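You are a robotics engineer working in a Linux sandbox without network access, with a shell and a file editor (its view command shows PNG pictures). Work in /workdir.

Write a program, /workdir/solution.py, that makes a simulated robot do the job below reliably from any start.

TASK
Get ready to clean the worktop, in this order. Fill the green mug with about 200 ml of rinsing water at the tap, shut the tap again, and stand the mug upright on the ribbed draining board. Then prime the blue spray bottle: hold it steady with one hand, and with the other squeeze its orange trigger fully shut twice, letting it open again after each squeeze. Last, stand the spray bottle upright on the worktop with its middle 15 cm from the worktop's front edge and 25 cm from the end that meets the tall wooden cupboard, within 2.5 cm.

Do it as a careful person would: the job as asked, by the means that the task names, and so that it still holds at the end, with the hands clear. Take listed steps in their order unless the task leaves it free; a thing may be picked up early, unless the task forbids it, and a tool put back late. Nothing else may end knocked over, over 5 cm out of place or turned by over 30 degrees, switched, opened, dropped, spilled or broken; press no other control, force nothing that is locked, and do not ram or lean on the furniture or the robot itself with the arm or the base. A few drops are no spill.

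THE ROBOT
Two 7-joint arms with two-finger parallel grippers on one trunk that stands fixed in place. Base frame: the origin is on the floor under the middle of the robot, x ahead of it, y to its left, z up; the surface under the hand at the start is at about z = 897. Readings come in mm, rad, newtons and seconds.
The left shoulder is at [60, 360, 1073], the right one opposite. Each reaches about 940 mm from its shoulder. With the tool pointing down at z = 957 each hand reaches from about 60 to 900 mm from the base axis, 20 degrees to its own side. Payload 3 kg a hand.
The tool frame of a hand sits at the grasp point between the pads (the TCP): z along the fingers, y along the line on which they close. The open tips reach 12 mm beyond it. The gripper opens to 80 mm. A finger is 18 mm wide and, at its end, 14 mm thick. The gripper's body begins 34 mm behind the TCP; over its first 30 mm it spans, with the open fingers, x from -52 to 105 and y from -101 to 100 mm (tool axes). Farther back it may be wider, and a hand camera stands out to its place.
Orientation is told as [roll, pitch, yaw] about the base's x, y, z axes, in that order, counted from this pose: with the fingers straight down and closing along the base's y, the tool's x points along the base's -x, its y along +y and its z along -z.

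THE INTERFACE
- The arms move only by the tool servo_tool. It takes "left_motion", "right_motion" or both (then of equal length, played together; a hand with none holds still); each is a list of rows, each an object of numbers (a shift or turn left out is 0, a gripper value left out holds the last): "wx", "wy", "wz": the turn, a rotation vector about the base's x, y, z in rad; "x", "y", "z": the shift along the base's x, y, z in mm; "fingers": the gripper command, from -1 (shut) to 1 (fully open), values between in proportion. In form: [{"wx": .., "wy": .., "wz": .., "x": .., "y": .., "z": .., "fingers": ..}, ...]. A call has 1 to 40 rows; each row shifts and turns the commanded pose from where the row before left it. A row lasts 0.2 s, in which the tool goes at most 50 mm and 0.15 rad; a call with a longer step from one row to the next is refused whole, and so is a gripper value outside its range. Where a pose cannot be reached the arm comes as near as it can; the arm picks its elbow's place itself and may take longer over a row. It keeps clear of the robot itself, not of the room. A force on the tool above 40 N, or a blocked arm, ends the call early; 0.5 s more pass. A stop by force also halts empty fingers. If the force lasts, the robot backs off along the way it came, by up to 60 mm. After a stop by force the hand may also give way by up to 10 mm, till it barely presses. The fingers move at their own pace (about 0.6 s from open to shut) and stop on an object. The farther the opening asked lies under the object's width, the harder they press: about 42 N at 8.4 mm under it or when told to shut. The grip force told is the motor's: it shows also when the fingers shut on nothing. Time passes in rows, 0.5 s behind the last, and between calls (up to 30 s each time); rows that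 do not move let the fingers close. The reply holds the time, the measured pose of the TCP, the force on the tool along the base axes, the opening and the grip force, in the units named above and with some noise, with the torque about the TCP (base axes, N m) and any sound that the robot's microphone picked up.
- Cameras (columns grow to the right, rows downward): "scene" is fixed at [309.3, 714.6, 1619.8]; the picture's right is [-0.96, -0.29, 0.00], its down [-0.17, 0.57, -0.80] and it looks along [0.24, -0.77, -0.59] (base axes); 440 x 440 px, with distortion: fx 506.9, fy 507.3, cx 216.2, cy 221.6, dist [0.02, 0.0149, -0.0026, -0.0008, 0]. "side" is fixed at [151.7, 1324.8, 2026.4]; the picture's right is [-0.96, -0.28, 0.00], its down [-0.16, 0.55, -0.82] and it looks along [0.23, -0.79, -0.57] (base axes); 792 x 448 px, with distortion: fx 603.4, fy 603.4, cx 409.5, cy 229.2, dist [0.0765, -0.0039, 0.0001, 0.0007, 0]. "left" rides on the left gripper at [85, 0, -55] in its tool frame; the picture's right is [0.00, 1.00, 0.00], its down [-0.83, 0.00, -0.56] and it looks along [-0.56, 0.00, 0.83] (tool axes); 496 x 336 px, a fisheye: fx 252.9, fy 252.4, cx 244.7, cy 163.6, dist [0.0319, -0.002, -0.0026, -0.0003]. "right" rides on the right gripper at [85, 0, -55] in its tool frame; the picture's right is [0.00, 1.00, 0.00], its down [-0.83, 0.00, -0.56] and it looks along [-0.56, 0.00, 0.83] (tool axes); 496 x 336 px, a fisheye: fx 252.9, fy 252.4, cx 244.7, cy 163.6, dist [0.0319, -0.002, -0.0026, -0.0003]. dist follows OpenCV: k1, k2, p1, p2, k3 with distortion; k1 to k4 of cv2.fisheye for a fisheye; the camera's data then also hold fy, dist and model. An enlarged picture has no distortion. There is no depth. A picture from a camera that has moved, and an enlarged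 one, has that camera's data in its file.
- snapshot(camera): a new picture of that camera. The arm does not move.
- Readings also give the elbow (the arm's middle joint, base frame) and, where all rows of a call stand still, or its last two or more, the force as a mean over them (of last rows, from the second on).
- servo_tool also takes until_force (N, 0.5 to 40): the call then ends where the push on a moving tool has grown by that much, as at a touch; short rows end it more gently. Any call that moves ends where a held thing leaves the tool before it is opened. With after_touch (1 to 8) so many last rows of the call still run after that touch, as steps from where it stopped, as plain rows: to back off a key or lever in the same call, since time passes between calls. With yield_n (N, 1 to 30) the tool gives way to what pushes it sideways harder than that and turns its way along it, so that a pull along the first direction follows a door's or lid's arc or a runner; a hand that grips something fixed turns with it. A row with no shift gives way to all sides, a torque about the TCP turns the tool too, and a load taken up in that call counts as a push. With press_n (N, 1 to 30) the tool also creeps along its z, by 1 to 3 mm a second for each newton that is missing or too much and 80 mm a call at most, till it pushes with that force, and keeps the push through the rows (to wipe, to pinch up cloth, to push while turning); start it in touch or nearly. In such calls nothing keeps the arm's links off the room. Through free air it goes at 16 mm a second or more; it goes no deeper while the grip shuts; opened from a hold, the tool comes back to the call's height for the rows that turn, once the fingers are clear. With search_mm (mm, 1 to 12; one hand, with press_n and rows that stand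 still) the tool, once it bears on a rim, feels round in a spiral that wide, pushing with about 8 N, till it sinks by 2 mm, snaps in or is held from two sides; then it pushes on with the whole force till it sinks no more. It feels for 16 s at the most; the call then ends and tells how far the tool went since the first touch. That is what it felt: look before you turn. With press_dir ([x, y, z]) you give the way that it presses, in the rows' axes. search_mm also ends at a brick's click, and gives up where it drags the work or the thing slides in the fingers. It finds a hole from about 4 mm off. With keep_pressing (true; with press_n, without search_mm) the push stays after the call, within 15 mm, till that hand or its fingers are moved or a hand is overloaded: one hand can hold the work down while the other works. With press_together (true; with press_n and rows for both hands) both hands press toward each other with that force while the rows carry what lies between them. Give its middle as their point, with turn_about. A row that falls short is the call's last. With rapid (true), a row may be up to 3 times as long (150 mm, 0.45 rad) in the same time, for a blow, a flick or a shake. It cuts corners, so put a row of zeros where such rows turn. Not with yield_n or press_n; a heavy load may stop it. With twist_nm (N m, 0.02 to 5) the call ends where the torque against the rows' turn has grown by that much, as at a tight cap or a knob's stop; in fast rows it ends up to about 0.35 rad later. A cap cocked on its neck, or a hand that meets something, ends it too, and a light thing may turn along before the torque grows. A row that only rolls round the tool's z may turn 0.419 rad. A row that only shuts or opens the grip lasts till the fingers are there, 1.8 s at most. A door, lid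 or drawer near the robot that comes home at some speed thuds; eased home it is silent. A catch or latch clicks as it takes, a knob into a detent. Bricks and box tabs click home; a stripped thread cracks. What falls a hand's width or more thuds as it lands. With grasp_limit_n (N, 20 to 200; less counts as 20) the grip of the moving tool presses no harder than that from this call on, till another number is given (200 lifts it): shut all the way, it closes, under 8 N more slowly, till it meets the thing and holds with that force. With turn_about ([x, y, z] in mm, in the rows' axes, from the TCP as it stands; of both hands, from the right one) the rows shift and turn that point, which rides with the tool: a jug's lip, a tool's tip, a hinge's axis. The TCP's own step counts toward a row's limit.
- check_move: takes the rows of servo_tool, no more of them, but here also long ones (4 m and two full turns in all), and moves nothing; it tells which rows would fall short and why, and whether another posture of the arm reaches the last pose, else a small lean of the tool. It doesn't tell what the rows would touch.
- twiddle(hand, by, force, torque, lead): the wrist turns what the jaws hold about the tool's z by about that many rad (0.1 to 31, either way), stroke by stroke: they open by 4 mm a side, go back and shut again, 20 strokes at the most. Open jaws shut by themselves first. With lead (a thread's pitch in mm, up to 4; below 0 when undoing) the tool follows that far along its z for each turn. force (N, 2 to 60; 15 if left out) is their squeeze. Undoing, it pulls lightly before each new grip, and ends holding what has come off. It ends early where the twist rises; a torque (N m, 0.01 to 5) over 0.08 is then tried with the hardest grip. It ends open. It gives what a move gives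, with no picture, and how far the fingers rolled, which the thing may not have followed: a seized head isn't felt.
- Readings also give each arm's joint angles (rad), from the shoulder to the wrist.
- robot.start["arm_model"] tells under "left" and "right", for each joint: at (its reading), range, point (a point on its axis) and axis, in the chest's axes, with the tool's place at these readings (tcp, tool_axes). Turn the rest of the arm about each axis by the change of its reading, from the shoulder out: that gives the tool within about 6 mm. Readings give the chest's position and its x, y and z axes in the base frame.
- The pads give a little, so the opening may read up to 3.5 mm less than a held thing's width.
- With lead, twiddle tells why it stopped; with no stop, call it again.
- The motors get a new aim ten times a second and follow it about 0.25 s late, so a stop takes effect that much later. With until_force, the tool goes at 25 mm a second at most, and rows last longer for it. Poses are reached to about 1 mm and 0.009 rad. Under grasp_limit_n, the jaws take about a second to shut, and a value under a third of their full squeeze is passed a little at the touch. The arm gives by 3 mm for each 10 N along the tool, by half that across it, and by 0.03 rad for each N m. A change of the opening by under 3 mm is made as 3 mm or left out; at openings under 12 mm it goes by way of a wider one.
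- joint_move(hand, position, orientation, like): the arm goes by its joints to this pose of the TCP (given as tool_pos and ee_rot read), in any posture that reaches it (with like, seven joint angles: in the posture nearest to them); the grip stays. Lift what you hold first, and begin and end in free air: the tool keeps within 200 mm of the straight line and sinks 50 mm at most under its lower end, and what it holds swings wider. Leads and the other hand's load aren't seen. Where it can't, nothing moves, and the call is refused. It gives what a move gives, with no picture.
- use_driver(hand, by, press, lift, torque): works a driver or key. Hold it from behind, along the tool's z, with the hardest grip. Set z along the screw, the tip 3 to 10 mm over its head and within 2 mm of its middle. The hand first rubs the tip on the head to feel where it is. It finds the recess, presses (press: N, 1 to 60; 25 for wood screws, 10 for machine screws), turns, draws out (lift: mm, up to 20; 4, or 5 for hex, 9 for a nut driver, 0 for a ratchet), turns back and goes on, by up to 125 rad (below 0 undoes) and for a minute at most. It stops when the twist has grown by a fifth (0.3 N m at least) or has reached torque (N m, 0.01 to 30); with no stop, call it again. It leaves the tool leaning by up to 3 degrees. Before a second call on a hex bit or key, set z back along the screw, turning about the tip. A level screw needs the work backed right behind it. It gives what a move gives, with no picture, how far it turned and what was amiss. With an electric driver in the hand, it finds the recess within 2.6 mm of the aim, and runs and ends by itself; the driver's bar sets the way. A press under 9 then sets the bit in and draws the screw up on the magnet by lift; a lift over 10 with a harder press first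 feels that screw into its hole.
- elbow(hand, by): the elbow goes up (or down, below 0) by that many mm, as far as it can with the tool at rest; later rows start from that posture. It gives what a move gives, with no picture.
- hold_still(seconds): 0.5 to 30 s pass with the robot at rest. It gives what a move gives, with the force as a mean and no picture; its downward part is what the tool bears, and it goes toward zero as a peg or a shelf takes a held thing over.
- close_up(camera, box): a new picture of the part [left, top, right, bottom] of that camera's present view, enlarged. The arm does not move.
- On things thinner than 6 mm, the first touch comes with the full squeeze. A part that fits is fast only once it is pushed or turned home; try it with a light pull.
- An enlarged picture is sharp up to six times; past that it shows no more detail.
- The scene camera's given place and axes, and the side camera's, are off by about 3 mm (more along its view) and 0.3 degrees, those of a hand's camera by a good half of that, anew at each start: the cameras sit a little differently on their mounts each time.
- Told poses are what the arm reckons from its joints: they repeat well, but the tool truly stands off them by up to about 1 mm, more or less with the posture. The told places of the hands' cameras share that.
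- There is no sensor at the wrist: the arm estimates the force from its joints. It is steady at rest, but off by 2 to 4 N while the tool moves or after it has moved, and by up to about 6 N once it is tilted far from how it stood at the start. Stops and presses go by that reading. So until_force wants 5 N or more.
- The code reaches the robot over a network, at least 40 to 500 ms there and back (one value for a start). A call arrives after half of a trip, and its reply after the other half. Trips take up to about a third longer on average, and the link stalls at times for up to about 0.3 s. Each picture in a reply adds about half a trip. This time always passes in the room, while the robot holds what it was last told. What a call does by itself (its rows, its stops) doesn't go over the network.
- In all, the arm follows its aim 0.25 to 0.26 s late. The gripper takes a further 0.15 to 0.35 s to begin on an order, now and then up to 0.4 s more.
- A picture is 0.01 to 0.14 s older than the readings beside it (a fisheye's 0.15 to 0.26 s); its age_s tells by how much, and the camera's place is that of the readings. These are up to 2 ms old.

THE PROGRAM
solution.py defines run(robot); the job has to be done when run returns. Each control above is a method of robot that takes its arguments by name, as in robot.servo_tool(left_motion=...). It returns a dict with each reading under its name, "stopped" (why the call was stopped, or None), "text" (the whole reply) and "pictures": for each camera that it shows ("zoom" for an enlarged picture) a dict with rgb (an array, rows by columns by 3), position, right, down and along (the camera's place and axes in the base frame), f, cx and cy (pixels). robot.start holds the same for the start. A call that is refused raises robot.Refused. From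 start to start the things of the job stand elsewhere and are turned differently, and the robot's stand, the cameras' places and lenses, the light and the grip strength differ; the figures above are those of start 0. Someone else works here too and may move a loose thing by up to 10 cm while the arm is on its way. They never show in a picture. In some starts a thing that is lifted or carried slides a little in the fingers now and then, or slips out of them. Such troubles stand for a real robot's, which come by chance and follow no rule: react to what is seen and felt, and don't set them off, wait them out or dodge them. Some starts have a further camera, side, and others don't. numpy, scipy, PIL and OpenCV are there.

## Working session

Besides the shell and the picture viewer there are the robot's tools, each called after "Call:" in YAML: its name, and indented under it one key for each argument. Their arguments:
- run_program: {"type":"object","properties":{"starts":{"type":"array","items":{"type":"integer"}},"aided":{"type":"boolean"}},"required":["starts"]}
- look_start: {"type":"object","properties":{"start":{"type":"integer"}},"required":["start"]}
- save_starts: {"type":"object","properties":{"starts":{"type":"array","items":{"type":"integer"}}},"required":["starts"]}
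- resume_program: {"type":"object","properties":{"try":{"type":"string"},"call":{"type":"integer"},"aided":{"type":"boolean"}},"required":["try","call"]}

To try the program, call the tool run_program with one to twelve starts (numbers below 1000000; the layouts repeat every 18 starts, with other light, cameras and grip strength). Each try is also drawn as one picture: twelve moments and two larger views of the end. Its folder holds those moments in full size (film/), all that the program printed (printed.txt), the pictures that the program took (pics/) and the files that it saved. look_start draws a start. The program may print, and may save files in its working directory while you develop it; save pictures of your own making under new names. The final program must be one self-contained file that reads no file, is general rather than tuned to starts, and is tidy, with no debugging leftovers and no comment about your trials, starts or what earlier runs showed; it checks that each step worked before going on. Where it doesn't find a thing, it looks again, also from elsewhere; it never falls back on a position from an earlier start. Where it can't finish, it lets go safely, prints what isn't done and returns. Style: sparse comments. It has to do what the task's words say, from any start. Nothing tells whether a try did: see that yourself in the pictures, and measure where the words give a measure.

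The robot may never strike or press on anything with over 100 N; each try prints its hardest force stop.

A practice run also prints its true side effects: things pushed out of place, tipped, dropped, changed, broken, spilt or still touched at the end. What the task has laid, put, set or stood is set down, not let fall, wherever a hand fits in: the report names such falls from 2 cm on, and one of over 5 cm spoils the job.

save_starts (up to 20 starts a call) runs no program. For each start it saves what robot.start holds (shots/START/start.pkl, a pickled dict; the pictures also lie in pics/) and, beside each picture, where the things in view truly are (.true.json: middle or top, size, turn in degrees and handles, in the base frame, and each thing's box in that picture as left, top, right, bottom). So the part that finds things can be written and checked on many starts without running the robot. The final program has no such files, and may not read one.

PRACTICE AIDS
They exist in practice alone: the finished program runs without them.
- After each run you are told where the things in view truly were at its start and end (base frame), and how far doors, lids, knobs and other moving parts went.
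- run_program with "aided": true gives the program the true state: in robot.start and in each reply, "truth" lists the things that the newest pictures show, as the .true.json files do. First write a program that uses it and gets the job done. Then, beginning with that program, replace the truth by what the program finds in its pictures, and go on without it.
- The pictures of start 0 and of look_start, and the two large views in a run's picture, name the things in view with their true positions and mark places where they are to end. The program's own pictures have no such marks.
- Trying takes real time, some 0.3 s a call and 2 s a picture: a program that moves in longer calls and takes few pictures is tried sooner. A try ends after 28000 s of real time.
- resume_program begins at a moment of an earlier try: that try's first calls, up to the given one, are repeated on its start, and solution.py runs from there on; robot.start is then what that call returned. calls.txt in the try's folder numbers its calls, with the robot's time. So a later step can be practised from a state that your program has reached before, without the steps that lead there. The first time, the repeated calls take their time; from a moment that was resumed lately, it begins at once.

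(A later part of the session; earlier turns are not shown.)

```bash
cd /workdir; sed -n 880,1345p solution.py
```

```text
                    return found
        raise Failed(f"the {name} is not to be seen standing upright")

    def carry(self, arm, path):
        """Takes the load along a path and lowers it there; an arm that is held up takes it back."""
        try:
            arm.go(path, 16)
        except Failed:
            if arm.holding:
                poses = [pose for pose in path if isinstance(pose, Pose)]
                detours = [np.linalg.norm([a.p - arm.pose.p, b.p - arm.pose.p], axis=1).sum()
                           - np.linalg.norm(a.p - b.p) for a, b in zip(poses, poses[1:])]
                arm.move(poses[np.argmin(detours)::-1], 16)
            raise
        if arm.holding:
            arm.touch_down(LIFT)
        if not arm.holding:
            raise Failed(f"the {arm.side} hand lost its load")

    def let_go(self, arm):
        """Sets down whatever the hand holds, opens it and backs it off."""
        if arm.holding:
            arm.push(shifted(arm.aim, -200 * UP), 2, 10)
        if arm is self.left:
            arm.grip(80)
            back = 45 * UP - 125 * unit(at_height(arm.aim.R[:, 2], 0))
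        else:
            arm.grip(np.clip(arm.opening + 25, PINCH_OPENING, 80))
            back = -45 * arm.aim.R[:, 2]
        if arm.engaged:
            arm.move([shifted(arm.aim, back)], 15)
        arm.engaged = False

    def retry(self, arm, action, tries, name):
        """Repeats an action until it reports success, letting go after each mishap."""
        for _ in range(tries):
            try:
                if action():
                    return
            except Failed as trouble:
                print(f"Trouble with the {name}: {trouble}.")
                self.let_go(arm)
        raise Failed(f"the {name} could not be handled")

    # looking

    def survey(self):
        left, right = self.left, self.right
        left.go([Pose(np.array([400, left.aim.p[1] + 30, 1290]), tool(-10)), LEFT_REST])
        self.worktop = find_worktop(right.first_view)
        for x, tilt in ((390, -5), (450, 5), (360, 10), (420, -15)):
            y = right.aim.p[1] if self.worktop is None else self.worktop.at(140, 260)[1]
            right.go([Pose(np.array([x, y, 1320]), tool(0, tilt))])
            seen = find_worktop(right.look())
            if seen is not None:
                self.worktop = seen
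                return
        if self.worktop is None:
            raise Failed("the worktop's edges are not to be seen")

    def find_tap(self):
        worktop, arm, views = self.worktop, self.right, []
        middle = worktop.at(600, 430, 1015)
        for heading, slant in ((45, 50), (15, 50), (30, 45), (30, 58), (5, 55)):
            self.travel(arm, *(arm.facing(middle, worktop.yaw + heading, slant + more, 280) for more in (0, 5, 10)))
            views.append(arm.look(middle, 150))
            if len(views) > 1:
                worktop.spout = swing_of(views, worktop, SPOUT_OUTLINE, worktop.yaw + np.arange(-10, 80, 0.5))
                worktop.lever = swing_of(views, worktop, LEVER_OUTLINE, worktop.yaw + np.arange(-40, 50, 0.5))
                if worktop.spout is not None and worktop.lever is not None:
                    break
        else:
            raise Failed("the tap's spout and lever are not to be made out")
        if worktop.inside_basin(worktop.outlet()) < 85:
            raise Failed("there is no room for the mug under the spout")

    def mug_near(self, foot, reach, gauge=False):
        """The mug, if it stands within reach of a place. A slanted view can also gauge its water and its lean."""
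        rim = foot + MUG_HEIGHT * UP
        view = self.right.look(rim, reach + 55)
        mug = fit_mug(view, rim, reach)
        if mug is None:
            return None
        if gauge:
            self.water, self.mug_lean = water_in(view, mug), lean_of(mug.R)
        return Pose(at_height(mug.p, self.worktop.floor_under(mug.p)), spin(heading_of(mug.R[:, 0])))

    def view_mug(self, foot, reach):
        """Looks at the mug from above its handle's height, or, where it may hold water, into it."""
        worktop, arm, rim = self.worktop, self.right, foot + MUG_HEIGHT * UP
        front = worktop.local(rim)[0] < 300
        views = ((0, 8), (-45, 15), (45, 15), (80, 25)) if front else ((10, 37), (30, 37), (30, 48), (45, 55))
        self.mug = Pose(foot, np.eye(3))
        self.travel(arm, *(arm.facing(rim, worktop.yaw + heading, slant, 330) for heading, slant in views))
        return self.mug_near(foot, reach, gauge=not front)

    def find_mug(self):
        worktop, arm = self.worktop, self.right

        def find(view):
            red, green, _ = view.channels()
            foot = spot_of(view, (greenness(view) > 0.2) & (green > red), worktop, 70, (TOP, BASIN_FLOOR))
            rough = None if foot is None else self.mug_near(foot, 80)
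            return rough and self.view_mug(rough.p, 15)

        viewpoints = [Pose(worktop.at(u, v, z), tool(worktop.yaw + heading, tilt)) for u, v, z, heading, tilt in (
            (140, 260, 1320, 0, -5), (400, 260, 1150, 0, -5), (330, 520, 1280, 35, 0), (220, 430, 1330, -20, -20),
            (200, 200, 1250, 30, -10), (470, 200, 1130, 50, 0))]
        seen = self.mug and self.view_mug(self.mug.p, 25)
        self.mug = seen or self.search(arm, viewpoints, find, "mug")

    def view_bottle(self, foot):
        arm, middle = self.left, foot + 135 * UP
        self.bottle = Pose(foot, spin(-90))
        self.travel(arm, *(arm.facing(middle, heading, 45, 400) for heading in (-50, -70, -30, -110, -10, -130)))
        return fit_bottle(arm.look(middle, 185), foot, range(0, 360, 45))

    def find_bottle(self):
        def find(view):
            foot = spot_of(view, bottle_colours(view)[0], self.worktop, 100, (TOP,))
            return None if foot is None else self.view_bottle(foot)

        viewpoints = [LEFT_REST] + [Pose(np.array([x, y, 1310.0]), tool(heading, 10))
                                    for x, y, heading in ((400, 80, -80), (330, 330, 20), (380, 520, -70))]
        self.bottle = self.search(self.left, viewpoints, find, "spray bottle")

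    def bottle_ahead(self):
        """The bottle's foot as the left hand sees it from just behind, if it stands about where it is thought to."""
        match = BottleMatch(self.left.look(self.bottle.p + 130 * UP, 150))
        seen = match.accepted(match.improve(self.bottle, np.eye(4)[:2], (12, 4, 1.5)), orange_share=0)
        return seen and seen.p

    def get_ready(self):
        self.survey()
        self.find_mug()
        self.clear_the_way()
        self.find_tap()

    # the mug

    def mug_legs(self, heading, tilt, places):
        """The ways to carry the mug from a pinch at this heading to one of the places."""
        mug, legs = self.mug, []
        load = in_hand(MUG_BALLS, mug, pinch_path(mug.p, heading, tilt)[-1])
        for price, goal, goal_heading in places:
            up, onward = mug_track(self.worktop, mug.p, goal)
            path = ([pinch_path(foot, heading, tilt)[-1] for foot in up]
                    + [pinch_path(foot, goal_heading, tilt)[-1] for foot in onward])
            legs += carries(price + abs(heading - goal_heading) / 60, path, target=mug, load=load,
                            choice=(goal, goal_heading))
        return legs

    def pinch_legs(self, tilt, places):
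        mug, legs = self.mug, []
        for heading in self.worktop.spout + np.arange(-132, 184, 15):
            from_handle = abs(wrap(heading - 90 - heading_of(mug.R[:, 0])))
            if from_handle >= 50:
                path, onward = pinch_path(mug.p, heading, tilt), self.mug_legs(heading, tilt, places(heading))
                least = min(leg.price for leg in onward)
                close = Leg(0, path[1:], [leg._replace(price=leg.price - least) for leg in onward], mug)
                legs.append(Leg(least + max(75 - from_handle, 0) / 25, path[:1], [close], choice=(heading, tilt)))
        return legs

    def handier_places(self, heading):
        """Open spots to which a mug that is awkward to take can be moved, turning its handle out of the way."""
        worktop = self.worktop
        handle = heading_of(self.mug.R[:, 0]) - heading
        spots = [at_height(worktop.outlet() + 70 * along(worktop.spout - 160), BASIN_FLOOR)]
        if self.mug.p[2] != BASIN_FLOOR:
            spots = [worktop.at(215, v) for v in (330, 430)]
        return [(abs(wrap(turned + handle - worktop.spout - 120)) / 45, spot, turned)
                for spot in spots for turned in heading + np.array([-90, -45, 0, 45, 90])]

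    def carry_mug(self, places):
        arm, mug = self.right, self.mug
        try:
            heading, tilt = self.approach(arm, self.pinch_legs(28, lambda _: places), PINCH_OPENING).choice
        except Failed:
            legs = self.pinch_legs(6, self.handier_places) + self.pinch_legs(20, self.handier_places)
            heading, tilt = self.approach(arm, legs, PINCH_OPENING).choice
            places = []
        places = places + [(price + 20, *place) for price, *place in self.handier_places(heading)]
        arm.engaged = True
        arm.go(pinch_path(mug.p, heading, tilt)[1:2], 25)
        seen = self.mug_near(mug.p, 15)
        if seen is None or np.linalg.norm(seen.p - mug.p) > 9:
            raise Failed("it does not stand where it stood")
        self.mug = Pose(seen.p, mug.R)
        arm.feel_way(pinch_path(seen.p, heading, tilt)[-1])
        leg = self.plan(arm, self.mug_legs(heading, tilt, places), PINCH_OPENING)
        if not 2.0 < arm.grip(0) < 12:
            raise Failed("the fingers missed its wall")
        self.carry(arm, leg.path)
        goal, goal_heading = leg.choice
        self.mug = Pose(goal, spin(goal_heading - heading) @ mug.R)
        arm.grip(PINCH_OPENING)
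        arm.go(pinch_path(goal, goal_heading, tilt)[1::-1], 20)
        arm.engaged = False

    def bring_mug(self, places, arrived):
        def attempt():
            self.find_mug()
            return arrived(self.mug.p) or self.carry_mug(places)

        self.retry(self.right, attempt, 8, "mug")

    def bring_mug_to_tap(self):
        worktop = self.worktop
        places = [(abs(by) / 30, worktop.under_outlet(), worktop.spout + 3 + by) for by in (0, -15, 15)]
        self.bring_mug(places, lambda foot: foot[2] == BASIN_FLOOR and np.hypot(*(foot - worktop.outlet())[:2]) < 19)

    def run_tap(self, seconds):
        """Holds the lever lifted for so many seconds and presses it shut."""
        worktop, arm, legs = self.worktop, self.right, []
        for price, tilt in ((0, 52), (0.4, 60), (0.8, 68), (1.2, 76)):
            on = lever_pose(worktop, 0, tilt)
            close = Leg(0, [on, lever_pose(worktop, LEVER_LIFT, tilt)])
            legs.append(Leg(price, [shifted(on, -55 * on.R[:, 2])], [close], choice=tilt))
        leg = self.approach(arm, legs, 50.0)
        lever = partial(lever_pose, worktop, tilt=leg.choice)
        arm.engaged = True
        arm.feel_way(lever(0))
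        if abs(arm.grip(0) - LEVER_WIDTH) > 5:
            raise Failed("the fingers missed the lever")
        wait = []
        if seconds:
            self.tap_open = True
            if not arm.play(arm.rows_to(lever(LEVER_LIFT), [1, 1])) and arm.holding:
                wait = [{}] * round((seconds - SHORTEST_RUN) / 0.2)
        arm.play(wait + arm.rows_to(lever(-4), [1, 1]) + [{}] * 3)
        for degrees in (-4, -8, -12):
            if arm.pose.p[2] > arm.aim.p[2] + 3.5:
                break
            arm.move([lever(degrees)], 4)
        self.tap_open = not arm.holding
        arm.grip(50)
        arm.go([shifted(lever(0), -55 * arm.aim.R[:, 2])], 15)
        arm.engaged = False
        return not self.tap_open

    def shut_tap(self):
        self.retry(self.right, lambda: self.run_tap(0), 3, "tap")

    def pour(self, seconds):
        """Runs the tap once only, since a try that goes wrong may still have let water in."""
        try:
            self.retry(self.right, partial(self.run_tap, seconds), 1, "tap")
        except Failed:
            if self.tap_open:
                self.shut_tap()
            self.find_tap()

    def fill_mug(self):
        flow = TAP_FLOW
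        self.bring_mug_to_tap()
        for _ in range(7):
            if self.water > WATER_ML - 14:
                return
            before, seconds = self.water, max(min(WATER_ML - self.water, 150) / flow, SHORTEST_RUN)
            self.clear_the_way()
            self.pour(seconds)
            self.bring_mug_to_tap()
            flow = max(TAP_FLOW, (self.water - before) / seconds)
        raise Failed("the mug does not fill")

    def check_tap(self):
        """The level in the mug has to stay as it is."""
        for _ in range(3):
            before = self.water
            self.right.rest(6)
            self.bring_mug_to_tap()
            if self.water < before + 4:
                return
            self.shut_tap()
            self.bring_mug_to_tap()
        raise Failed("the tap keeps running")

    def stand_mug_on_drainer(self):
        worktop = self.worktop
        # The foot stands level across a groove or squarely on a rib, but not on a rib's edge.
        places = [(price + short / 40 + abs(heading - 40) / 60, worktop.at(u, DRAINER[1] - short, DRAINER_TOP),
                   worktop.yaw + heading) for price, u in ((0, GROOVE), (1.5, GROOVE - RIB_PITCH / 2))
                  for short in (10, 35, 60) for heading in (40, 25, 55)]

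        def spilt():
            return self.water < WATER_ML - 25

        def settled(foot):
            on_drainer = worktop.inside_drainer(foot) > 42 and self.mug_lean < 4
            return on_drainer or (foot[2] == BASIN_FLOOR and spilt())

        for _ in range(3):
            self.bring_mug(places, settled)
            if not spilt():
                break
            self.fill_mug()
            self.check_tap()
        else:
            raise Failed("the mug keeps losing its water")
        print(f"The mug stands on the draining board with {self.water:.0f} ml of water.")
        if self.water > WATER_ML + 30:
            print("Not done: that is more than about 200 ml.")
        self.park(self.right, Pose(worktop.at(130, 300, 1300), tool(0, 10)))

    # the bottle

    def bottle_stops(self):
        """Out of the right arm's way, between the two arms, and the goal: each with the hand's heading."""
        def in_front_of_sink(y):
            u, v, _ = self.worktop.local([470, y, TOP])
            return self.worktop.at(np.clip(u, 90, 215), v)

        return [(in_front_of_sink(360), -90), (in_front_of_sink(30), -100), (self.worktop.at(*BOTTLE_GOAL), -95)]

    def bottle_legs(self, hold, stops):
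        """The ways to carry the bottle to the first stop, and on to the others if the grip can be kept."""
        lifted = [shifted(pose, LIFT * UP) for pose in [hold] + [hold_path(*stop)[-1] for stop in stops]]
        load, legs = in_hand(BOTTLE_BALLS, self.bottle, hold), []
        for i in reversed(range(len(stops))):
            then = legs and legs + [Leg(3, [], target=self.bottle)]
            legs = carries(0, lifted[i:i + 2], then=then, target=self.bottle, load=load)
        return legs

    def take_bottle(self, stops):
        self.find_bottle()
        arm, bottle, legs = self.left, self.bottle, []
        for price, by in ((0, 0), (1.2, -8), (1.2, 8), (3, -16), (3, 16), (5, 180)):
            heading = heading_of(bottle.R[:, 0]) + by
            off, _, hold = hold_path(bottle.p, heading)
            close = Leg(0, [hold], self.bottle_legs(hold, stops), bottle)
            legs.append(Leg(price, [shifted(off, 90 * UP), off], [close], choice=heading))
        path = hold_path(bottle.p, self.approach(arm, legs).choice)
        for pose in path[:2]:
            if pose is path[1]:
                arm.engaged = True
                arm.go([pose], 25)
            foot = self.bottle_ahead()
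            if foot is None or np.linalg.norm(foot - bottle.p) > 10:
                raise Failed("it does not stand where it stood")
        arm.feel_way(path[2])
        self.close_on_bottle()

    def close_on_bottle(self):
        if not 48 < self.left.grip(0) < 64:
            raise Failed("the fingers missed its body")

    def carry_bottle(self, stops):
        """Stands the bottle at the first of the stops and leaves the open fingers around it."""
        arm = self.left
        hold, goal = arm.aim, hold_path(*stops[0])[-1]
        self.carry(arm, self.plan(arm, self.bottle_legs(hold, stops), 58).path)
        self.bottle = Pose(stops[0][0], goal.R @ hold.R.T @ self.bottle.R)
        arm.grip(80)

    def hold_bottle_at(self, stops):
        """Holds the bottle standing at the first of the stops; one that has slid or sits askew is taken anew."""
        arm, goal = self.left, hold_path(*stops[0])[-1]

        def attempt():
            if not arm.holding:
                self.take_bottle(stops)
            if steps_between(arm.aim, goal, 25, 0.15) > 1:
                self.carry_bottle(stops)
                if arm.aim.p[2] > goal.p[2] + 6:
                    raise Failed("it has slid in the fingers")
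                arm.go([goal], 6)
                self.close_on_bottle()
            if abs(arm.aim.R[:, 1] @ self.bottle.R[:, 0]) > 0.1:
                raise Failed("it sits askew in the fingers")
            return True

        self.retry(arm, attempt, 6, "spray bottle")

    def clear_the_way(self):
        """Moves the tall bottle from under the right arm's ways, if the left hand can get at it."""
        if not self.left.holding:
            with suppress(Failed):
                return self.hold_bottle_at(self.bottle_stops())
            self.park(self.left, LEFT_REST)

    def squeeze_twice(self):
        arm, bottle = self.right, self.bottle
        heading = heading_of(self.left.aim.R[:, 2]) + 90
        path = squeeze_path(bottle, heading)
        self.approach(arm, [Leg(0, path[:2], [Leg(0, path[2:], target=bottle)])])
        match = BottleMatch(arm.look(bottle.p + 215 * UP, 75), above=135)
        seen = match.accepted(match.improve(bottle, np.eye(4)[[0, 2]], (6, 2, 0.7)))
        if seen is None or np.linalg.norm(seen.p - bottle.p) > 14:
            raise Failed("the bottle does not stand as it should in the left hand")
        around = squeeze_path(seen, heading)[-1]
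        arm.engaged = True
        arm.feel_way(around)
        while self.squeezes < 2:
            arm.grip(67)
            clicks, rows = arm.clicks, arm.rows_to(shifted(around, -5.5 * bottle.R[:, 0]), [1] * 4)
            arm.play([dict(row, fingers=opening / 40 - 1) for row, opening in zip(rows, (62, 57, 52, 40))])
            arm.grip(0)
            arm.rest()
            shut = arm.clicks > clicks or 49 < arm.opening < 53
            arm.move([around], 3, opening=80)
            arm.rest(1)
            if not (shut and arm.opening > 75 and self.left.holding):
                raise Failed("the trigger did not go through a full stroke")
            self.squeezes += 1
        arm.go(path[1::-1], 25)
        arm.engaged = False
        return True

    def prime_bottle(self):
        stops = self.bottle_stops()[1:]
        for _ in range(3):
            self.hold_bottle_at(stops)
            with suppress(Failed):
                if self.left.model.swivel(self.left.joints) > 8:
                    self.left.go(self.plan(self.left, [Leg(0, [-5], target=self.bottle)], 58).path)
            with suppress(Failed):
                self.retry(self.right, self.squeeze_twice, 2, "trigger")
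            self.park(self.right, *(Pose(self.worktop.at(60, v, 1360), tool(0)) for v in (220, 270)))
            if self.squeezes == 2:
                print("The spray bottle is primed.")
                return
            self.let_go(self.left)
        raise Failed("the trigger could not be squeezed twice")

    def place_bottle(self):
        stops = self.bottle_stops()[2:]

        def attempt():
            if not self.left.holding:
                self.take_bottle(stops)
            self.carry_bottle(stops)
            self.let_go(self.left)
            foot = self.bottle_ahead()
            if foot is None or np.linalg.norm(foot - stops[0][0]) > 12:
                self.find_bottle()
                foot = self.bottle.p
            return np.linalg.norm(foot - stops[0][0]) < 15

        self.retry(self.left, attempt, 5, "spray bottle")
        print("The spray bottle stands in its place.")
        self.park(self.left, LEFT_REST)

    def stand_down(self):
        yield partial(self.let_go, self.right)
        if self.tap_open:
            yield self.shut_tap
        yield partial(self.let_go, self.left)


def run(robot):
    job = Job(robot)
    steps = [("find the mug and the tap", job.get_ready),
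             ("fill the mug", job.fill_mug),
             ("make sure that the tap is shut", job.check_tap),
             ("stand the mug on the draining board", job.stand_mug_on_drainer),
             ("prime the spray bottle", job.prime_bottle),
             ("stand the spray bottle in its place", job.place_bottle)]
    try:
        while steps:
            steps[0][1]()
            steps.pop(0)
    except (Failed, robot.Refused) as trouble:
        print(f"Stopping: {trouble}. Not done: {'; '.join(name for name, _ in steps)}.")
        for action in job.stand_down():
            with suppress(Failed, robot.Refused):
                action()
```

Call:
run_program:
  starts: [36,38,41,44,47,48,49,50,52,53]
  aided: false

```text
start 36: the program ran to its end; ended at 349 s after 159 calls; force stops 0; side effects: none; picture: runs/014_start36/film.png
truly, at the start (base frame, mm): mug middle [378.0, -236.0, 947.0], turned -123.0 degrees; draining board top [760.0, 125.0, 892.0], turned -90.0 degrees; spray bottle middle [489.0, 1.0, 1035.0], turned 90.0 degrees; spray bottle trigger middle [486.0, -35.0, 1126.0], turned to -0.0 degrees (shut 0.0, open 20.0); worktop middle [675.0, 598.0, 881.0], turned -90.0 degrees; saucepan lid middle [813.0, 433.0, 1019.0], turned 125.0 degrees; front ring knob middle [613.0, 441.0, 913.0], turned to 0.0 degrees (shut 0.0, open 270.0); tap lever middle [897.0, -89.0, 1041.0], turned to -0.0 degrees (shut 0.0, open 28.0); saucepan middle [765.0, 501.0, 953.0], turned 125.0 degrees; tap temperature dome middle [929.0, -86.0, 1018.0], turned to 0.0 degrees (shut -45.0, open 45.0); tap spout middle [881.0, -123.0, 971.0], turned to 45.0 degrees (shut 0.0, open 62.0)
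truly, at the end (base frame, mm): mug middle [725.0, 114.0, 940.0], turned -174.0 degrees; draining board top [760.0, 125.0, 892.0], turned -90.0 degrees; spray bottle middle [400.0, -302.0, 1035.0], turned 85.0 degrees; spray bottle trigger middle [396.0, -338.0, 1125.0], turned to -0.0 degrees (shut 0.0, open 20.0); worktop middle [675.0, 598.0, 881.0], turned -90.0 degrees
truly, parts that move: spray bottle trigger turns from 0 (shut) to 20 (open) degrees: -0 at the start, -0 to 20 on the way, -0 at the end; front ring knob turns from 0 (shut) to 270 (open) degrees: 0 at the start, 0 to 0 on the way, 0 at the end; tap lever turns from 0 (shut) to 28 (open) degrees: -0 at the start, -0 to 7.1 on the way, 0 at the end; tap temperature dome turns from -45 (shut) to 45 (open) degrees: 0 at the start, -0.3 to 0.3 on the way, 0.2 at the end; tap spout turns from 0 (shut) to 62 (open) degrees: 45 at the start, 45 to 45 on the way, 45 at the end; dishwasher program dial turns from 0 (shut) to 240 (open) degrees: 0 at the start, 0 to 0 on the way, 0 at the end; back ring knob turns from 0 (shut) to 270 (open) degrees: 0 at the start, 0 to 0 on the way, 0 at the end; washing-up liquid pump slides from 0 (shut) to 7 (open) mm: -0 at the start, -0 to -0 on the way, -0 at the end
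Trouble with the spray bottle: it has slid in the fingers.
The mug stands on the draining board with 202 ml of water.
The spray bottle is primed.
The spray bottle stands in its place.

start 38: the program ran to its end; ended at 302 s after 161 calls; force stops 0; side effects: none; picture: runs/014_start38/film.png
truly, at the start (base frame, mm): mug middle [407.0, -240.0, 947.0], turned -105.0 degrees; draining board top [760.0, 175.0, 892.0], turned -90.0 degrees; spray bottle middle [433.0, 20.0, 1035.0], turned 90.0 degrees; spray bottle trigger middle [433.0, -16.0, 1125.0], turned to -0.0 degrees (shut 0.0, open 20.0); worktop middle [675.0, 649.0, 881.0], turned -90.0 degrees; tap lever middle [897.0, -39.0, 1041.0], turned to -0.0 degrees (shut 0.0, open 28.0); tap spout middle [881.0, -72.0, 971.0], turned to 45.0 degrees (shut 0.0, open 62.0); tap temperature dome middle [929.0, -36.0, 1018.0], turned to 0.0 degrees (shut -45.0, open 45.0)
truly, at the end (base frame, mm): mug middle [729.0, 162.0, 940.0], turned -176.0 degrees; draining board top [760.0, 175.0, 892.0], turned -90.0 degrees; spray bottle middle [400.0, -241.0, 1035.0], turned 82.0 degrees; spray bottle trigger middle [395.0, -278.0, 1125.0], turned to -0.0 degrees (shut 0.0, open 20.0); worktop middle [675.0, 649.0, 881.0], turned -90.0 degrees
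truly, parts that move: spray bottle trigger turns from 0 (shut) to 20 (open) degrees: -0 at the start, -0 to 20 on the way, -0 at the end; tap lever turns from 0 (shut) to 28 (open) degrees: -0 at the start, -0 to 7.6 on the way, 0 at the end; tap spout turns from 0 (shut) to 62 (open) degrees: 45 at the start, 45 to 45 on the way, 45 at the end; tap temperature dome turns from -45 (shut) to 45 (open) degrees: 0 at the start, -1.5 to 0 on the way, -0.7 at the end; front ring knob turns from 0 (shut) to 270 (open) degrees: 0 at the start, 0 to 0 on the way, 0 at the end; back ring knob turns from 0 (shut) to 270 (open) degrees: 0 at the start, 0 to 0 on the way, 0 at the end; washing-up liquid pump slides from 0 (shut) to 7 (open) mm: -0 at the start, -0 to -0 on the way, -0 at the end
Trouble with the mug: it does not stand where it stood.
The mug stands on the draining board with 198 ml of water.
The spray bottle is primed.
The spray bottle stands in its place.

start 41: the program ran to its end; ended at 284 s after 138 calls; force stops 0; side effects: none; picture: runs/014_start41/film.png
truly, at the start (base frame, mm): mug middle [452.0, -132.0, 947.0], turned -19.0 degrees; draining board top [760.0, 225.0, 892.0], turned -90.0 degrees; spray bottle middle [447.0, 157.0, 1035.0], turned 90.0 degrees; spray bottle trigger middle [447.0, 121.0, 1125.0], turned to -0.0 degrees (shut 0.0, open 20.0); worktop middle [675.0, 699.0, 881.0], turned -90.0 degrees
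truly, at the end (base frame, mm): mug middle [734.0, 177.0, 939.0], turned -131.0 degrees; draining board top [760.0, 225.0, 892.0], turned -90.0 degrees; spray bottle middle [399.0, -204.0, 1035.0], turned 85.0 degrees; spray bottle trigger middle [396.0, -241.0, 1125.0], turned to -0.0 degrees (shut 0.0, open 20.0); worktop middle [675.0, 699.0, 881.0], turned -90.0 degrees
truly, parts that move: spray bottle trigger turns from 0 (shut) to 20 (open) degrees: -0 at the start, -0 to 20 on the way, -0 at the end; front ring knob turns from 0 (shut) to 270 (open) degrees: 0 at the start, 0 to 0 on the way, 0 at the end; dishwasher program dial turns from 0 (shut) to 240 (open) degrees: 0 at the start, 0 to 0 on the way, 0 at the end; back ring knob turns from 0 (shut) to 270 (open) degrees: 0 at the start, 0 to 0 on the way, 0 at the end; tap lever turns from 0 (shut) to 28 (open) degrees: -0 at the start, -0 to 7.3 on the way, 0 at the end; tap spout turns from 0 (shut) to 62 (open) degrees: 45 at the start, 45 to 45 on the way, 45 at the end; tap temperature dome turns from -45 (shut) to 45 (open) degrees: 0 at the start, 0 to 0.6 on the way, 0.2 at the end; washing-up liquid pump slides from 0 (shut) to 7 (open) mm: -0 at the start, -0 to -0 on the way, -0 at the end
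The mug stands on the draining board with 206 ml of water.
The spray bottle is primed.
The spray bottle stands in its place.

start 44: the program ran to its end; ended at 310 s after 167 calls; force stops 0; side effects: none; picture: runs/014_start44/film.png
truly, at the start (base frame, mm): mug middle [466.0, -178.0, 947.0], turned 73.0 degrees; draining board top [760.0, 225.0, 892.0], turned -90.0 degrees; spray bottle middle [485.0, 103.0, 1035.0], turned 90.0 degrees; spray bottle trigger middle [485.0, 67.0, 1125.0], turned to -0.0 degrees (shut 0.0, open 20.0); worktop middle [675.0, 699.0, 881.0], turned -90.0 degrees; front ring knob middle [613.0, 541.0, 913.0], turned to 0.0 degrees (shut 0.0, open 270.0); cooker hood high fan button middle [604.0, 437.0, 1562.0], slid to -0.0 (shut 0.0, open 2.0); saucepan lid middle [813.0, 533.0, 1019.0], turned 125.0 degrees; tap lever middle [897.0, 11.0, 1041.0], turned to -0.0 degrees (shut 0.0, open 28.0); cooker hood low fan button middle [604.0, 472.0, 1562.0], slid to -0.0 (shut 0.0, open 2.0)
truly, at the end (base frame, mm): mug middle [755.0, 205.0, 940.0], turned 50.0 degrees; draining board top [760.0, 225.0, 892.0], turned -90.0 degrees; spray bottle middle [403.0, -189.0, 1035.0], turned 79.0 degrees; spray bottle trigger middle [395.0, -225.0, 1125.0], turned to -0.0 degrees (shut 0.0, open 20.0); worktop middle [675.0, 699.0, 881.0], turned -90.0 degrees; cooker hood high fan button middle [604.0, 437.0, 1562.0], slid to -0.0 (shut 0.0, open 2.0); cooker hood low fan button middle [604.0, 472.0, 1562.0], slid to -0.0 (shut 0.0, open 2.0); cooker hood light button middle [604.0, 522.0, 1562.0], slid to -0.0 (shut 0.0, open 2.0)
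truly, parts that move: spray bottle trigger turns from 0 (shut) to 20 (open) degrees: -0 at the start, -0 to 20 on the way, -0 at the end; front ring knob turns from 0 (shut) to 270 (open) degrees: 0 at the start, 0 to 0 on the way, 0 at the end; cooker hood high fan button slides from 0 (shut) to 2 (open) mm: -0 at the start, -0 to -0 on the way, -0 at the end; tap lever turns from 0 (shut) to 28 (open) degrees: -0 at the start, -0 to 7.2 on the way, 0 at the end; cooker hood low fan button slides from 0 (shut) to 2 (open) mm: -0 at the start, -0 to -0 on the way, -0 at the end; cooker hood light button slides from 0 (shut) to 2 (open) mm: -0 at the start, -0 to -0 on the way, -0 at the end; dishwasher program dial turns from 0 (shut) to 240 (open) degrees: 0 at the start, 0 to 0 on the way, 0 at the end; back ring knob turns from 0 (shut) to 270 (open) degrees: 0 at the start, 0 to 0 on the way, 0 at the end
Trouble with the spray bottle: it has slid in the fingers.
The mug stands on the draining board with 200 ml of water.
The spray bottle is primed.
The spray bottle stands in its place.

start 47: the program ran to its end; ended at 273 s after 138 calls; force stops 0; side effects: none; picture: runs/014_start47/film.png
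truly, at the start (base frame, mm): mug middle [342.0, -27.0, 947.0], turned -78.0 degrees; draining board top [760.0, 225.0, 892.0], turned -90.0 degrees; spray bottle middle [467.0, 279.0, 1035.0], turned 90.0 degrees; spray bottle trigger middle [467.0, 243.0, 1125.0], turned to -0.0 degrees (shut 0.0, open 20.0); worktop middle [675.0, 699.0, 881.0], turned -90.0 degrees; cooker hood high fan button middle [604.0, 437.0, 1562.0], slid to -0.0 (shut 0.0, open 2.0); tap lever middle [897.0, 11.0, 1041.0], turned to -0.0 degrees (shut 0.0, open 28.0); cooker hood low fan button middle [604.0, 472.0, 1562.0], slid to -0.0 (shut 0.0, open 2.0); tap spout middle [881.0, -22.0, 971.0], turned to 45.0 degrees (shut 0.0, open 62.0); cooker hood light button middle [604.0, 522.0, 1562.0], slid to -0.0 (shut 0.0, open 2.0); tap temperature dome middle [929.0, 14.0, 1018.0], turned to 0.0 degrees (shut -45.0, open 45.0)
truly, at the end (base frame, mm): mug middle [734.0, 177.0, 939.0], turned -124.0 degrees; draining board top [760.0, 225.0, 892.0], turned -90.0 degrees; spray bottle middle [397.0, -202.0, 1035.0], turned 84.0 degrees; spray bottle trigger middle [394.0, -238.0, 1125.0], turned to -0.0 degrees (shut 0.0, open 20.0); worktop middle [675.0, 699.0, 881.0], turned -90.0 degrees; cooker hood high fan button middle [604.0, 437.0, 1562.0], slid to -0.0 (shut 0.0, open 2.0); cooker hood low fan button middle [604.0, 472.0, 1562.0], slid to -0.0 (shut 0.0, open 2.0); cooker hood light button middle [604.0, 522.0, 1562.0], slid to -0.0 (shut 0.0, open 2.0)
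truly, parts that move: spray bottle trigger turns from 0 (shut) to 20 (open) degrees: -0 at the start, -0 to 20 on the way, -0 at the end; cooker hood high fan button slides from 0 (shut) to 2 (open) mm: -0 at the start, -0 to -0 on the way, -0 at the end; tap lever turns from 0 (shut) to 28 (open) degrees: -0 at the start, -0 to 7.3 on the way, 0 at the end; cooker hood low fan button slides from 0 (shut) to 2 (open) mm: -0 at the start, -0 to -0 on the way, -0 at the end; tap spout turns from 0 (shut) to 62 (open) degrees: 45 at the start, 45 to 45 on the way, 45 at the end; cooker hood light button slides from 0 (shut) to 2 (open) mm: -0 at the start, -0 to -0 on the way, -0 at the end; tap temperature dome turns from -45 (shut) to 45 (open) degrees: 0 at the start, -0.1 to 0.2 on the way, 0.1 at the end; front ring knob turns from 0 (shut) to 270 (open) degrees: 0 at the start, 0 to 0 on the way, 0 at the end
The mug stands on the draining board with 204 ml of water.
The spray bottle is primed.
The spray bottle stands in its place.

start 48: the program ran to its end; ended at 300 s after 155 calls; force stops 0; side effects: none; picture: runs/014_start48/film.png
truly, at the start (base frame, mm): mug middle [402.0, -171.0, 947.0], turned 12.0 degrees; draining board top [760.0, 175.0, 892.0], turned -90.0 degrees; spray bottle middle [447.0, 112.0, 1035.0], turned 90.0 degrees; spray bottle trigger middle [447.0, 76.0, 1125.0], turned to -0.0 degrees (shut 0.0, open 20.0); worktop middle [675.0, 649.0, 881.0], turned -90.0 degrees; tap lever middle [897.0, -39.0, 1041.0], turned to -0.0 degrees (shut 0.0, open 28.0)
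truly, at the end (base frame, mm): mug middle [735.0, 151.0, 940.0], turned -125.0 degrees; draining board top [760.0, 175.0, 892.0], turned -90.0 degrees; spray bottle middle [398.0, -253.0, 1035.0], turned 84.0 degrees; spray bottle trigger middle [395.0, -289.0, 1125.0], turned to -0.0 degrees (shut 0.0, open 20.0); worktop middle [675.0, 649.0, 881.0], turned -90.0 degrees
truly, parts that move: spray bottle trigger turns from 0 (shut) to 20 (open) degrees: -0 at the start, -0 to 20 on the way, -0 at the end; tap lever turns from 0 (shut) to 28 (open) degrees: -0 at the start, -0 to 7.4 on the way, 0 at the end; front ring knob turns from 0 (shut) to 270 (open) degrees: 0 at the start, 0 to 0 on the way, 0 at the end; dishwasher program dial turns from 0 (shut) to 240 (open) degrees: 0 at the start, 0 to 0 on the way, 0 at the end; back ring knob turns from 0 (shut) to 270 (open) degrees: 0 at the start, 0 to 0 on the way, 0 at the end; tap spout turns from 0 (shut) to 62 (open) degrees: 45 at the start, 45 to 45 on the way, 45 at the end; tap temperature dome turns from -45 (shut) to 45 (open) degrees: 0 at the start, -1.6 to 0 on the way, -1.2 at the end; washing-up liquid pump slides from 0 (shut) to 7 (open) mm: -0 at the start, -0 to -0 on the way, -0 at the end
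Trouble with the mug: it does not stand where it stood.
The mug stands on the draining board with 200 ml of water.
The spray bottle is primed.
The spray bottle stands in its place.

start 49: the program ran to its end; ended at 393 s after 169 calls; force stops 0; side effects: none; picture: runs/014_start49/film.png
truly, at the start (base frame, mm): mug middle [413.0, -182.0, 947.0], turned 55.0 degrees; draining board top [760.0, 175.0, 892.0], turned -90.0 degrees; spray bottle middle [469.0, 82.0, 1035.0], turned 90.0 degrees; spray bottle trigger middle [469.0, 46.0, 1125.0], turned to -0.0 degrees (shut 0.0, open 20.0); worktop middle [675.0, 648.0, 881.0], turned -90.0 degrees; cooker hood high fan button middle [604.0, 386.0, 1562.0], slid to -0.0 (shut 0.0, open 2.0); cooker hood low fan button middle [604.0, 421.0, 1562.0], slid to -0.0 (shut 0.0, open 2.0); tap lever middle [897.0, -39.0, 1041.0], turned to -0.0 degrees (shut 0.0, open 28.0); cooker hood light button middle [604.0, 471.0, 1562.0], slid to -0.0 (shut 0.0, open 2.0); tap temperature dome middle [929.0, -36.0, 1018.0], turned to 0.0 degrees (shut -45.0, open 45.0)
truly, at the end (base frame, mm): mug middle [757.0, 175.0, 941.0], turned 22.0 degrees; draining board top [760.0, 175.0, 892.0], turned -90.0 degrees; spray bottle middle [399.0, -250.0, 1035.0], turned 85.0 degrees; spray bottle trigger middle [396.0, -287.0, 1125.0], turned to -0.0 degrees (shut 0.0, open 20.0); worktop middle [675.0, 648.0, 881.0], turned -90.0 degrees; cooker hood high fan button middle [604.0, 386.0, 1562.0], slid to -0.0 (shut 0.0, open 2.0); cooker hood low fan button middle [604.0, 421.0, 1562.0], slid to -0.0 (shut 0.0, open 2.0); cooker hood light button middle [604.0, 471.0, 1562.0], slid to -0.0 (shut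 0.0, open 2.0)
truly, parts that move: spray bottle trigger turns from 0 (shut) to 20 (open) degrees: -0 at the start, -0 to 20 on the way, -0 at the end; cooker hood high fan button slides from 0 (shut) to 2 (open) mm: -0 at the start, -0 to -0 on the way, -0 at the end; cooker hood low fan button slides from 0 (shut) to 2 (open) mm: -0 at the start, -0 to -0 on the way, -0 at the end; tap lever turns from 0 (shut) to 28 (open) degrees: -0 at the start, -0 to 7.4 on the way, -0 at the end; cooker hood light button slides from 0 (shut) to 2 (open) mm: -0 at the start, -0 to -0 on the way, -0 at the end; tap temperature dome turns from -45 (shut) to 45 (open) degrees: 0 at the start, -0.8 to 0 on the way, -0.4 at the end; front ring knob turns from 0 (shut) to 270 (open) degrees: 0 at the start, 0 to 0 on the way, 0 at the end; back ring knob turns from 0 (shut) to 270 (open) degrees: 0 at the start, 0 to 0 on the way, 0 at the end
Trouble with the spray bottle: the left hand did not arrive (stopped in row 16 (left hand): the held thing left the tool; the commanded pose is now the measured one).
Trouble with the spray bottle: it has slid in the fingers.
The mug stands on the draining board with 206 ml of water.
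The spray bottle is primed.
The spray bottle stands in its place.

start 50: the program ran to its end; ended at 290 s after 152 calls; force stops 0; side effects: none; picture: runs/014_start50/film.png
truly, at the start (base frame, mm): mug middle [411.0, -135.0, 947.0], turned -17.0 degrees; draining board top [810.0, 225.0, 892.0], turned -90.0 degrees; spray bottle middle [500.0, 182.0, 1035.0], turned 90.0 degrees; spray bottle trigger middle [500.0, 146.0, 1125.0], turned to -0.0 degrees (shut 0.0, open 20.0); worktop middle [725.0, 698.0, 881.0], turned -90.0 degrees; cooker hood high fan button middle [654.0, 436.0, 1562.0], slid to -0.0 (shut 0.0, open 2.0); tap lever middle [947.0, 11.0, 1041.0], turned to -0.0 degrees (shut 0.0, open 28.0); tap spout middle [931.0, -23.0, 971.0], turned to 45.0 degrees (shut 0.0, open 62.0); cooker hood low fan button middle [654.0, 471.0, 1562.0], slid to -0.0 (shut 0.0, open 2.0)
truly, at the end (base frame, mm): mug middle [754.0, 155.0, 939.0], turned -119.0 degrees; draining board top [810.0, 225.0, 892.0], turned -90.0 degrees; spray bottle middle [448.0, -205.0, 1035.0], turned 83.0 degrees; spray bottle trigger middle [443.0, -241.0, 1125.0], turned to -0.0 degrees (shut 0.0, open 20.0); worktop middle [725.0, 698.0, 881.0], turned -90.0 degrees; cooker hood high fan button middle [654.0, 436.0, 1562.0], slid to -0.0 (shut 0.0, open 2.0); cooker hood low fan button middle [654.0, 471.0, 1562.0], slid to -0.0 (shut 0.0, open 2.0)
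truly, parts that move: spray bottle trigger turns from 0 (shut) to 20 (open) degrees: -0 at the start, -0 to 20 on the way, -0 at the end; cooker hood high fan button slides from 0 (shut) to 2 (open) mm: -0 at the start, -0 to -0 on the way, -0 at the end; tap lever turns from 0 (shut) to 28 (open) degrees: -0 at the start, -0 to 7.1 on the way, 0 at the end; tap spout turns from 0 (shut) to 62 (open) degrees: 45 at the start, 45 to 45 on the way, 45 at the end; cooker hood low fan button slides from 0 (shut) to 2 (open) mm: -0 at the start, -0 to -0 on the way, -0 at the end; front ring knob turns from 0 (shut) to 270 (open) degrees: 0 at the start, 0 to 0 on the way, 0 at the end; dishwasher program dial turns from 0 (shut) to 240 (open) degrees: 0 at the start, 0 to 0 on the way, 0 at the end; back ring knob turns from 0 (shut) to 270 (open) degrees: 0 at the start, 0 to 0 on the way, 0 at the end
The mug stands on the draining board with 203 ml of water.
Trouble with the spray bottle: it has slid in the fingers.
The spray bottle is primed.
The spray bottle stands in its place.

start 52: the program ran to its end; ended at 260 s after 137 calls; force stops 0; side effects: none; picture: runs/014_start52/film.png
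truly, at the start (base frame, mm): mug middle [434.0, -168.0, 947.0], turned -111.0 degrees; draining board top [760.0, 225.0, 892.0], turned -90.0 degrees; spray bottle middle [452.0, 142.0, 1035.0], turned 90.0 degrees; spray bottle trigger middle [452.0, 106.0, 1125.0], turned to -0.0 degrees (shut 0.0, open 20.0); worktop middle [675.0, 699.0, 881.0], turned -90.0 degrees; tap lever middle [897.0, 11.0, 1041.0], turned to -0.0 degrees (shut 0.0, open 28.0); tap spout middle [881.0, -22.0, 971.0], turned to 45.0 degrees (shut 0.0, open 62.0); tap temperature dome middle [929.0, 14.0, 1018.0], turned to 0.0 degrees (shut -45.0, open 45.0)
truly, at the end (base frame, mm): mug middle [733.0, 175.0, 939.0], turned -129.0 degrees; draining board top [760.0, 225.0, 892.0], turned -90.0 degrees; spray bottle middle [401.0, -206.0, 1035.0], turned 83.0 degrees; spray bottle trigger middle [396.0, -242.0, 1125.0], turned to -0.0 degrees (shut 0.0, open 20.0); worktop middle [675.0, 699.0, 881.0], turned -90.0 degrees; cooker hood high fan button middle [604.0, 437.0, 1562.0], slid to -0.0 (shut 0.0, open 2.0); cooker hood low fan button middle [604.0, 472.0, 1562.0], slid to -0.0 (shut 0.0, open 2.0); cooker hood light button middle [604.0, 522.0, 1562.0], slid to -0.0 (shut 0.0, open 2.0)
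truly, parts that move: spray bottle trigger turns from 0 (shut) to 20 (open) degrees: -0 at the start, -0 to 20 on the way, -0 at the end; tap lever turns from 0 (shut) to 28 (open) degrees: -0 at the start, -0 to 7.4 on the way, 0 at the end; tap spout turns from 0 (shut) to 62 (open) degrees: 45 at the start, 45 to 45 on the way, 45 at the end; tap temperature dome turns from -45 (shut) to 45 (open) degrees: 0 at the start, -2.1 to 0 on the way, -2 at the end; cooker hood high fan button slides from 0 (shut) to 2 (open) mm: -0 at the start, -0 to -0 on the way, -0 at the end; cooker hood low fan button slides from 0 (shut) to 2 (open) mm: -0 at the start, -0 to -0 on the way, -0 at the end; cooker hood light button slides from 0 (shut) to 2 (open) mm: -0 at the start, -0 to -0 on the way, -0 at the end; front ring knob turns from 0 (shut) to 270 (open) degrees: 0 at the start, 0 to 0 on the way, 0 at the end
The mug stands on the draining board with 197 ml of water.
The spray bottle is primed.
The spray bottle stands in its place.

start 53: the program ran to its end; ended at 283 s after 139 calls; force stops 0; side effects: none; picture: runs/014_start53/film.png
truly, at the start (base frame, mm): mug middle [478.0, -123.0, 947.0], turned -157.0 degrees; draining board top [810.0, 175.0, 892.0], turned -90.0 degrees; spray bottle middle [487.0, 62.0, 1035.0], turned 90.0 degrees; spray bottle trigger middle [487.0, 26.0, 1125.0], turned to -0.0 degrees (shut 0.0, open 20.0); worktop middle [725.0, 649.0, 881.0], turned -90.0 degrees; cooker hood high fan button middle [654.0, 387.0, 1562.0], slid to -0.0 (shut 0.0, open 2.0)
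truly, at the end (base frame, mm): mug middle [778.0, 135.0, 940.0], turned -162.0 degrees; draining board top [810.0, 175.0, 892.0], turned -90.0 degrees; spray bottle middle [449.0, -252.0, 1035.0], turned 83.0 degrees; spray bottle trigger middle [445.0, -288.0, 1125.0], turned to -0.0 degrees (shut 0.0, open 20.0); worktop middle [725.0, 649.0, 881.0], turned -90.0 degrees; cooker hood high fan button middle [654.0, 387.0, 1562.0], slid to -0.0 (shut 0.0, open 2.0); cooker hood low fan button middle [654.0, 422.0, 1562.0], slid to -0.0 (shut 0.0, open 2.0); cooker hood light button middle [654.0, 472.0, 1562.0], slid to -0.0 (shut 0.0, open 2.0)
truly, parts that move: spray bottle trigger turns from 0 (shut) to 20 (open) degrees: -0 at the start, -0 to 20 on the way, -0 at the end; cooker hood high fan button slides from 0 (shut) to 2 (open) mm: -0 at the start, -0 to -0 on the way, -0 at the end; cooker hood low fan button slides from 0 (shut) to 2 (open) mm: -0 at the start, -0 to -0 on the way, -0 at the end; cooker hood light button slides from 0 (shut) to 2 (open) mm: -0 at the start, -0 to -0 on the way, -0 at the end; front ring knob turns from 0 (shut) to 270 (open) degrees: 0 at the start, 0 to 0 on the way, 0 at the end; dishwasher program dial turns from 0 (shut) to 240 (open) degrees: 0 at the start, 0 to 0 on the way, 0 at the end; back ring knob turns from 0 (shut) to 270 (open) degrees: 0 at the start, 0 to 0 on the way, 0 at the end; tap lever turns from 0 (shut) to 28 (open) degrees: -0 at the start, -0 to 7.3 on the way, 0 at the end
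The mug stands on the draining board with 204 ml of water.
The spray bottle is primed.
The spray bottle stands in its place.
```

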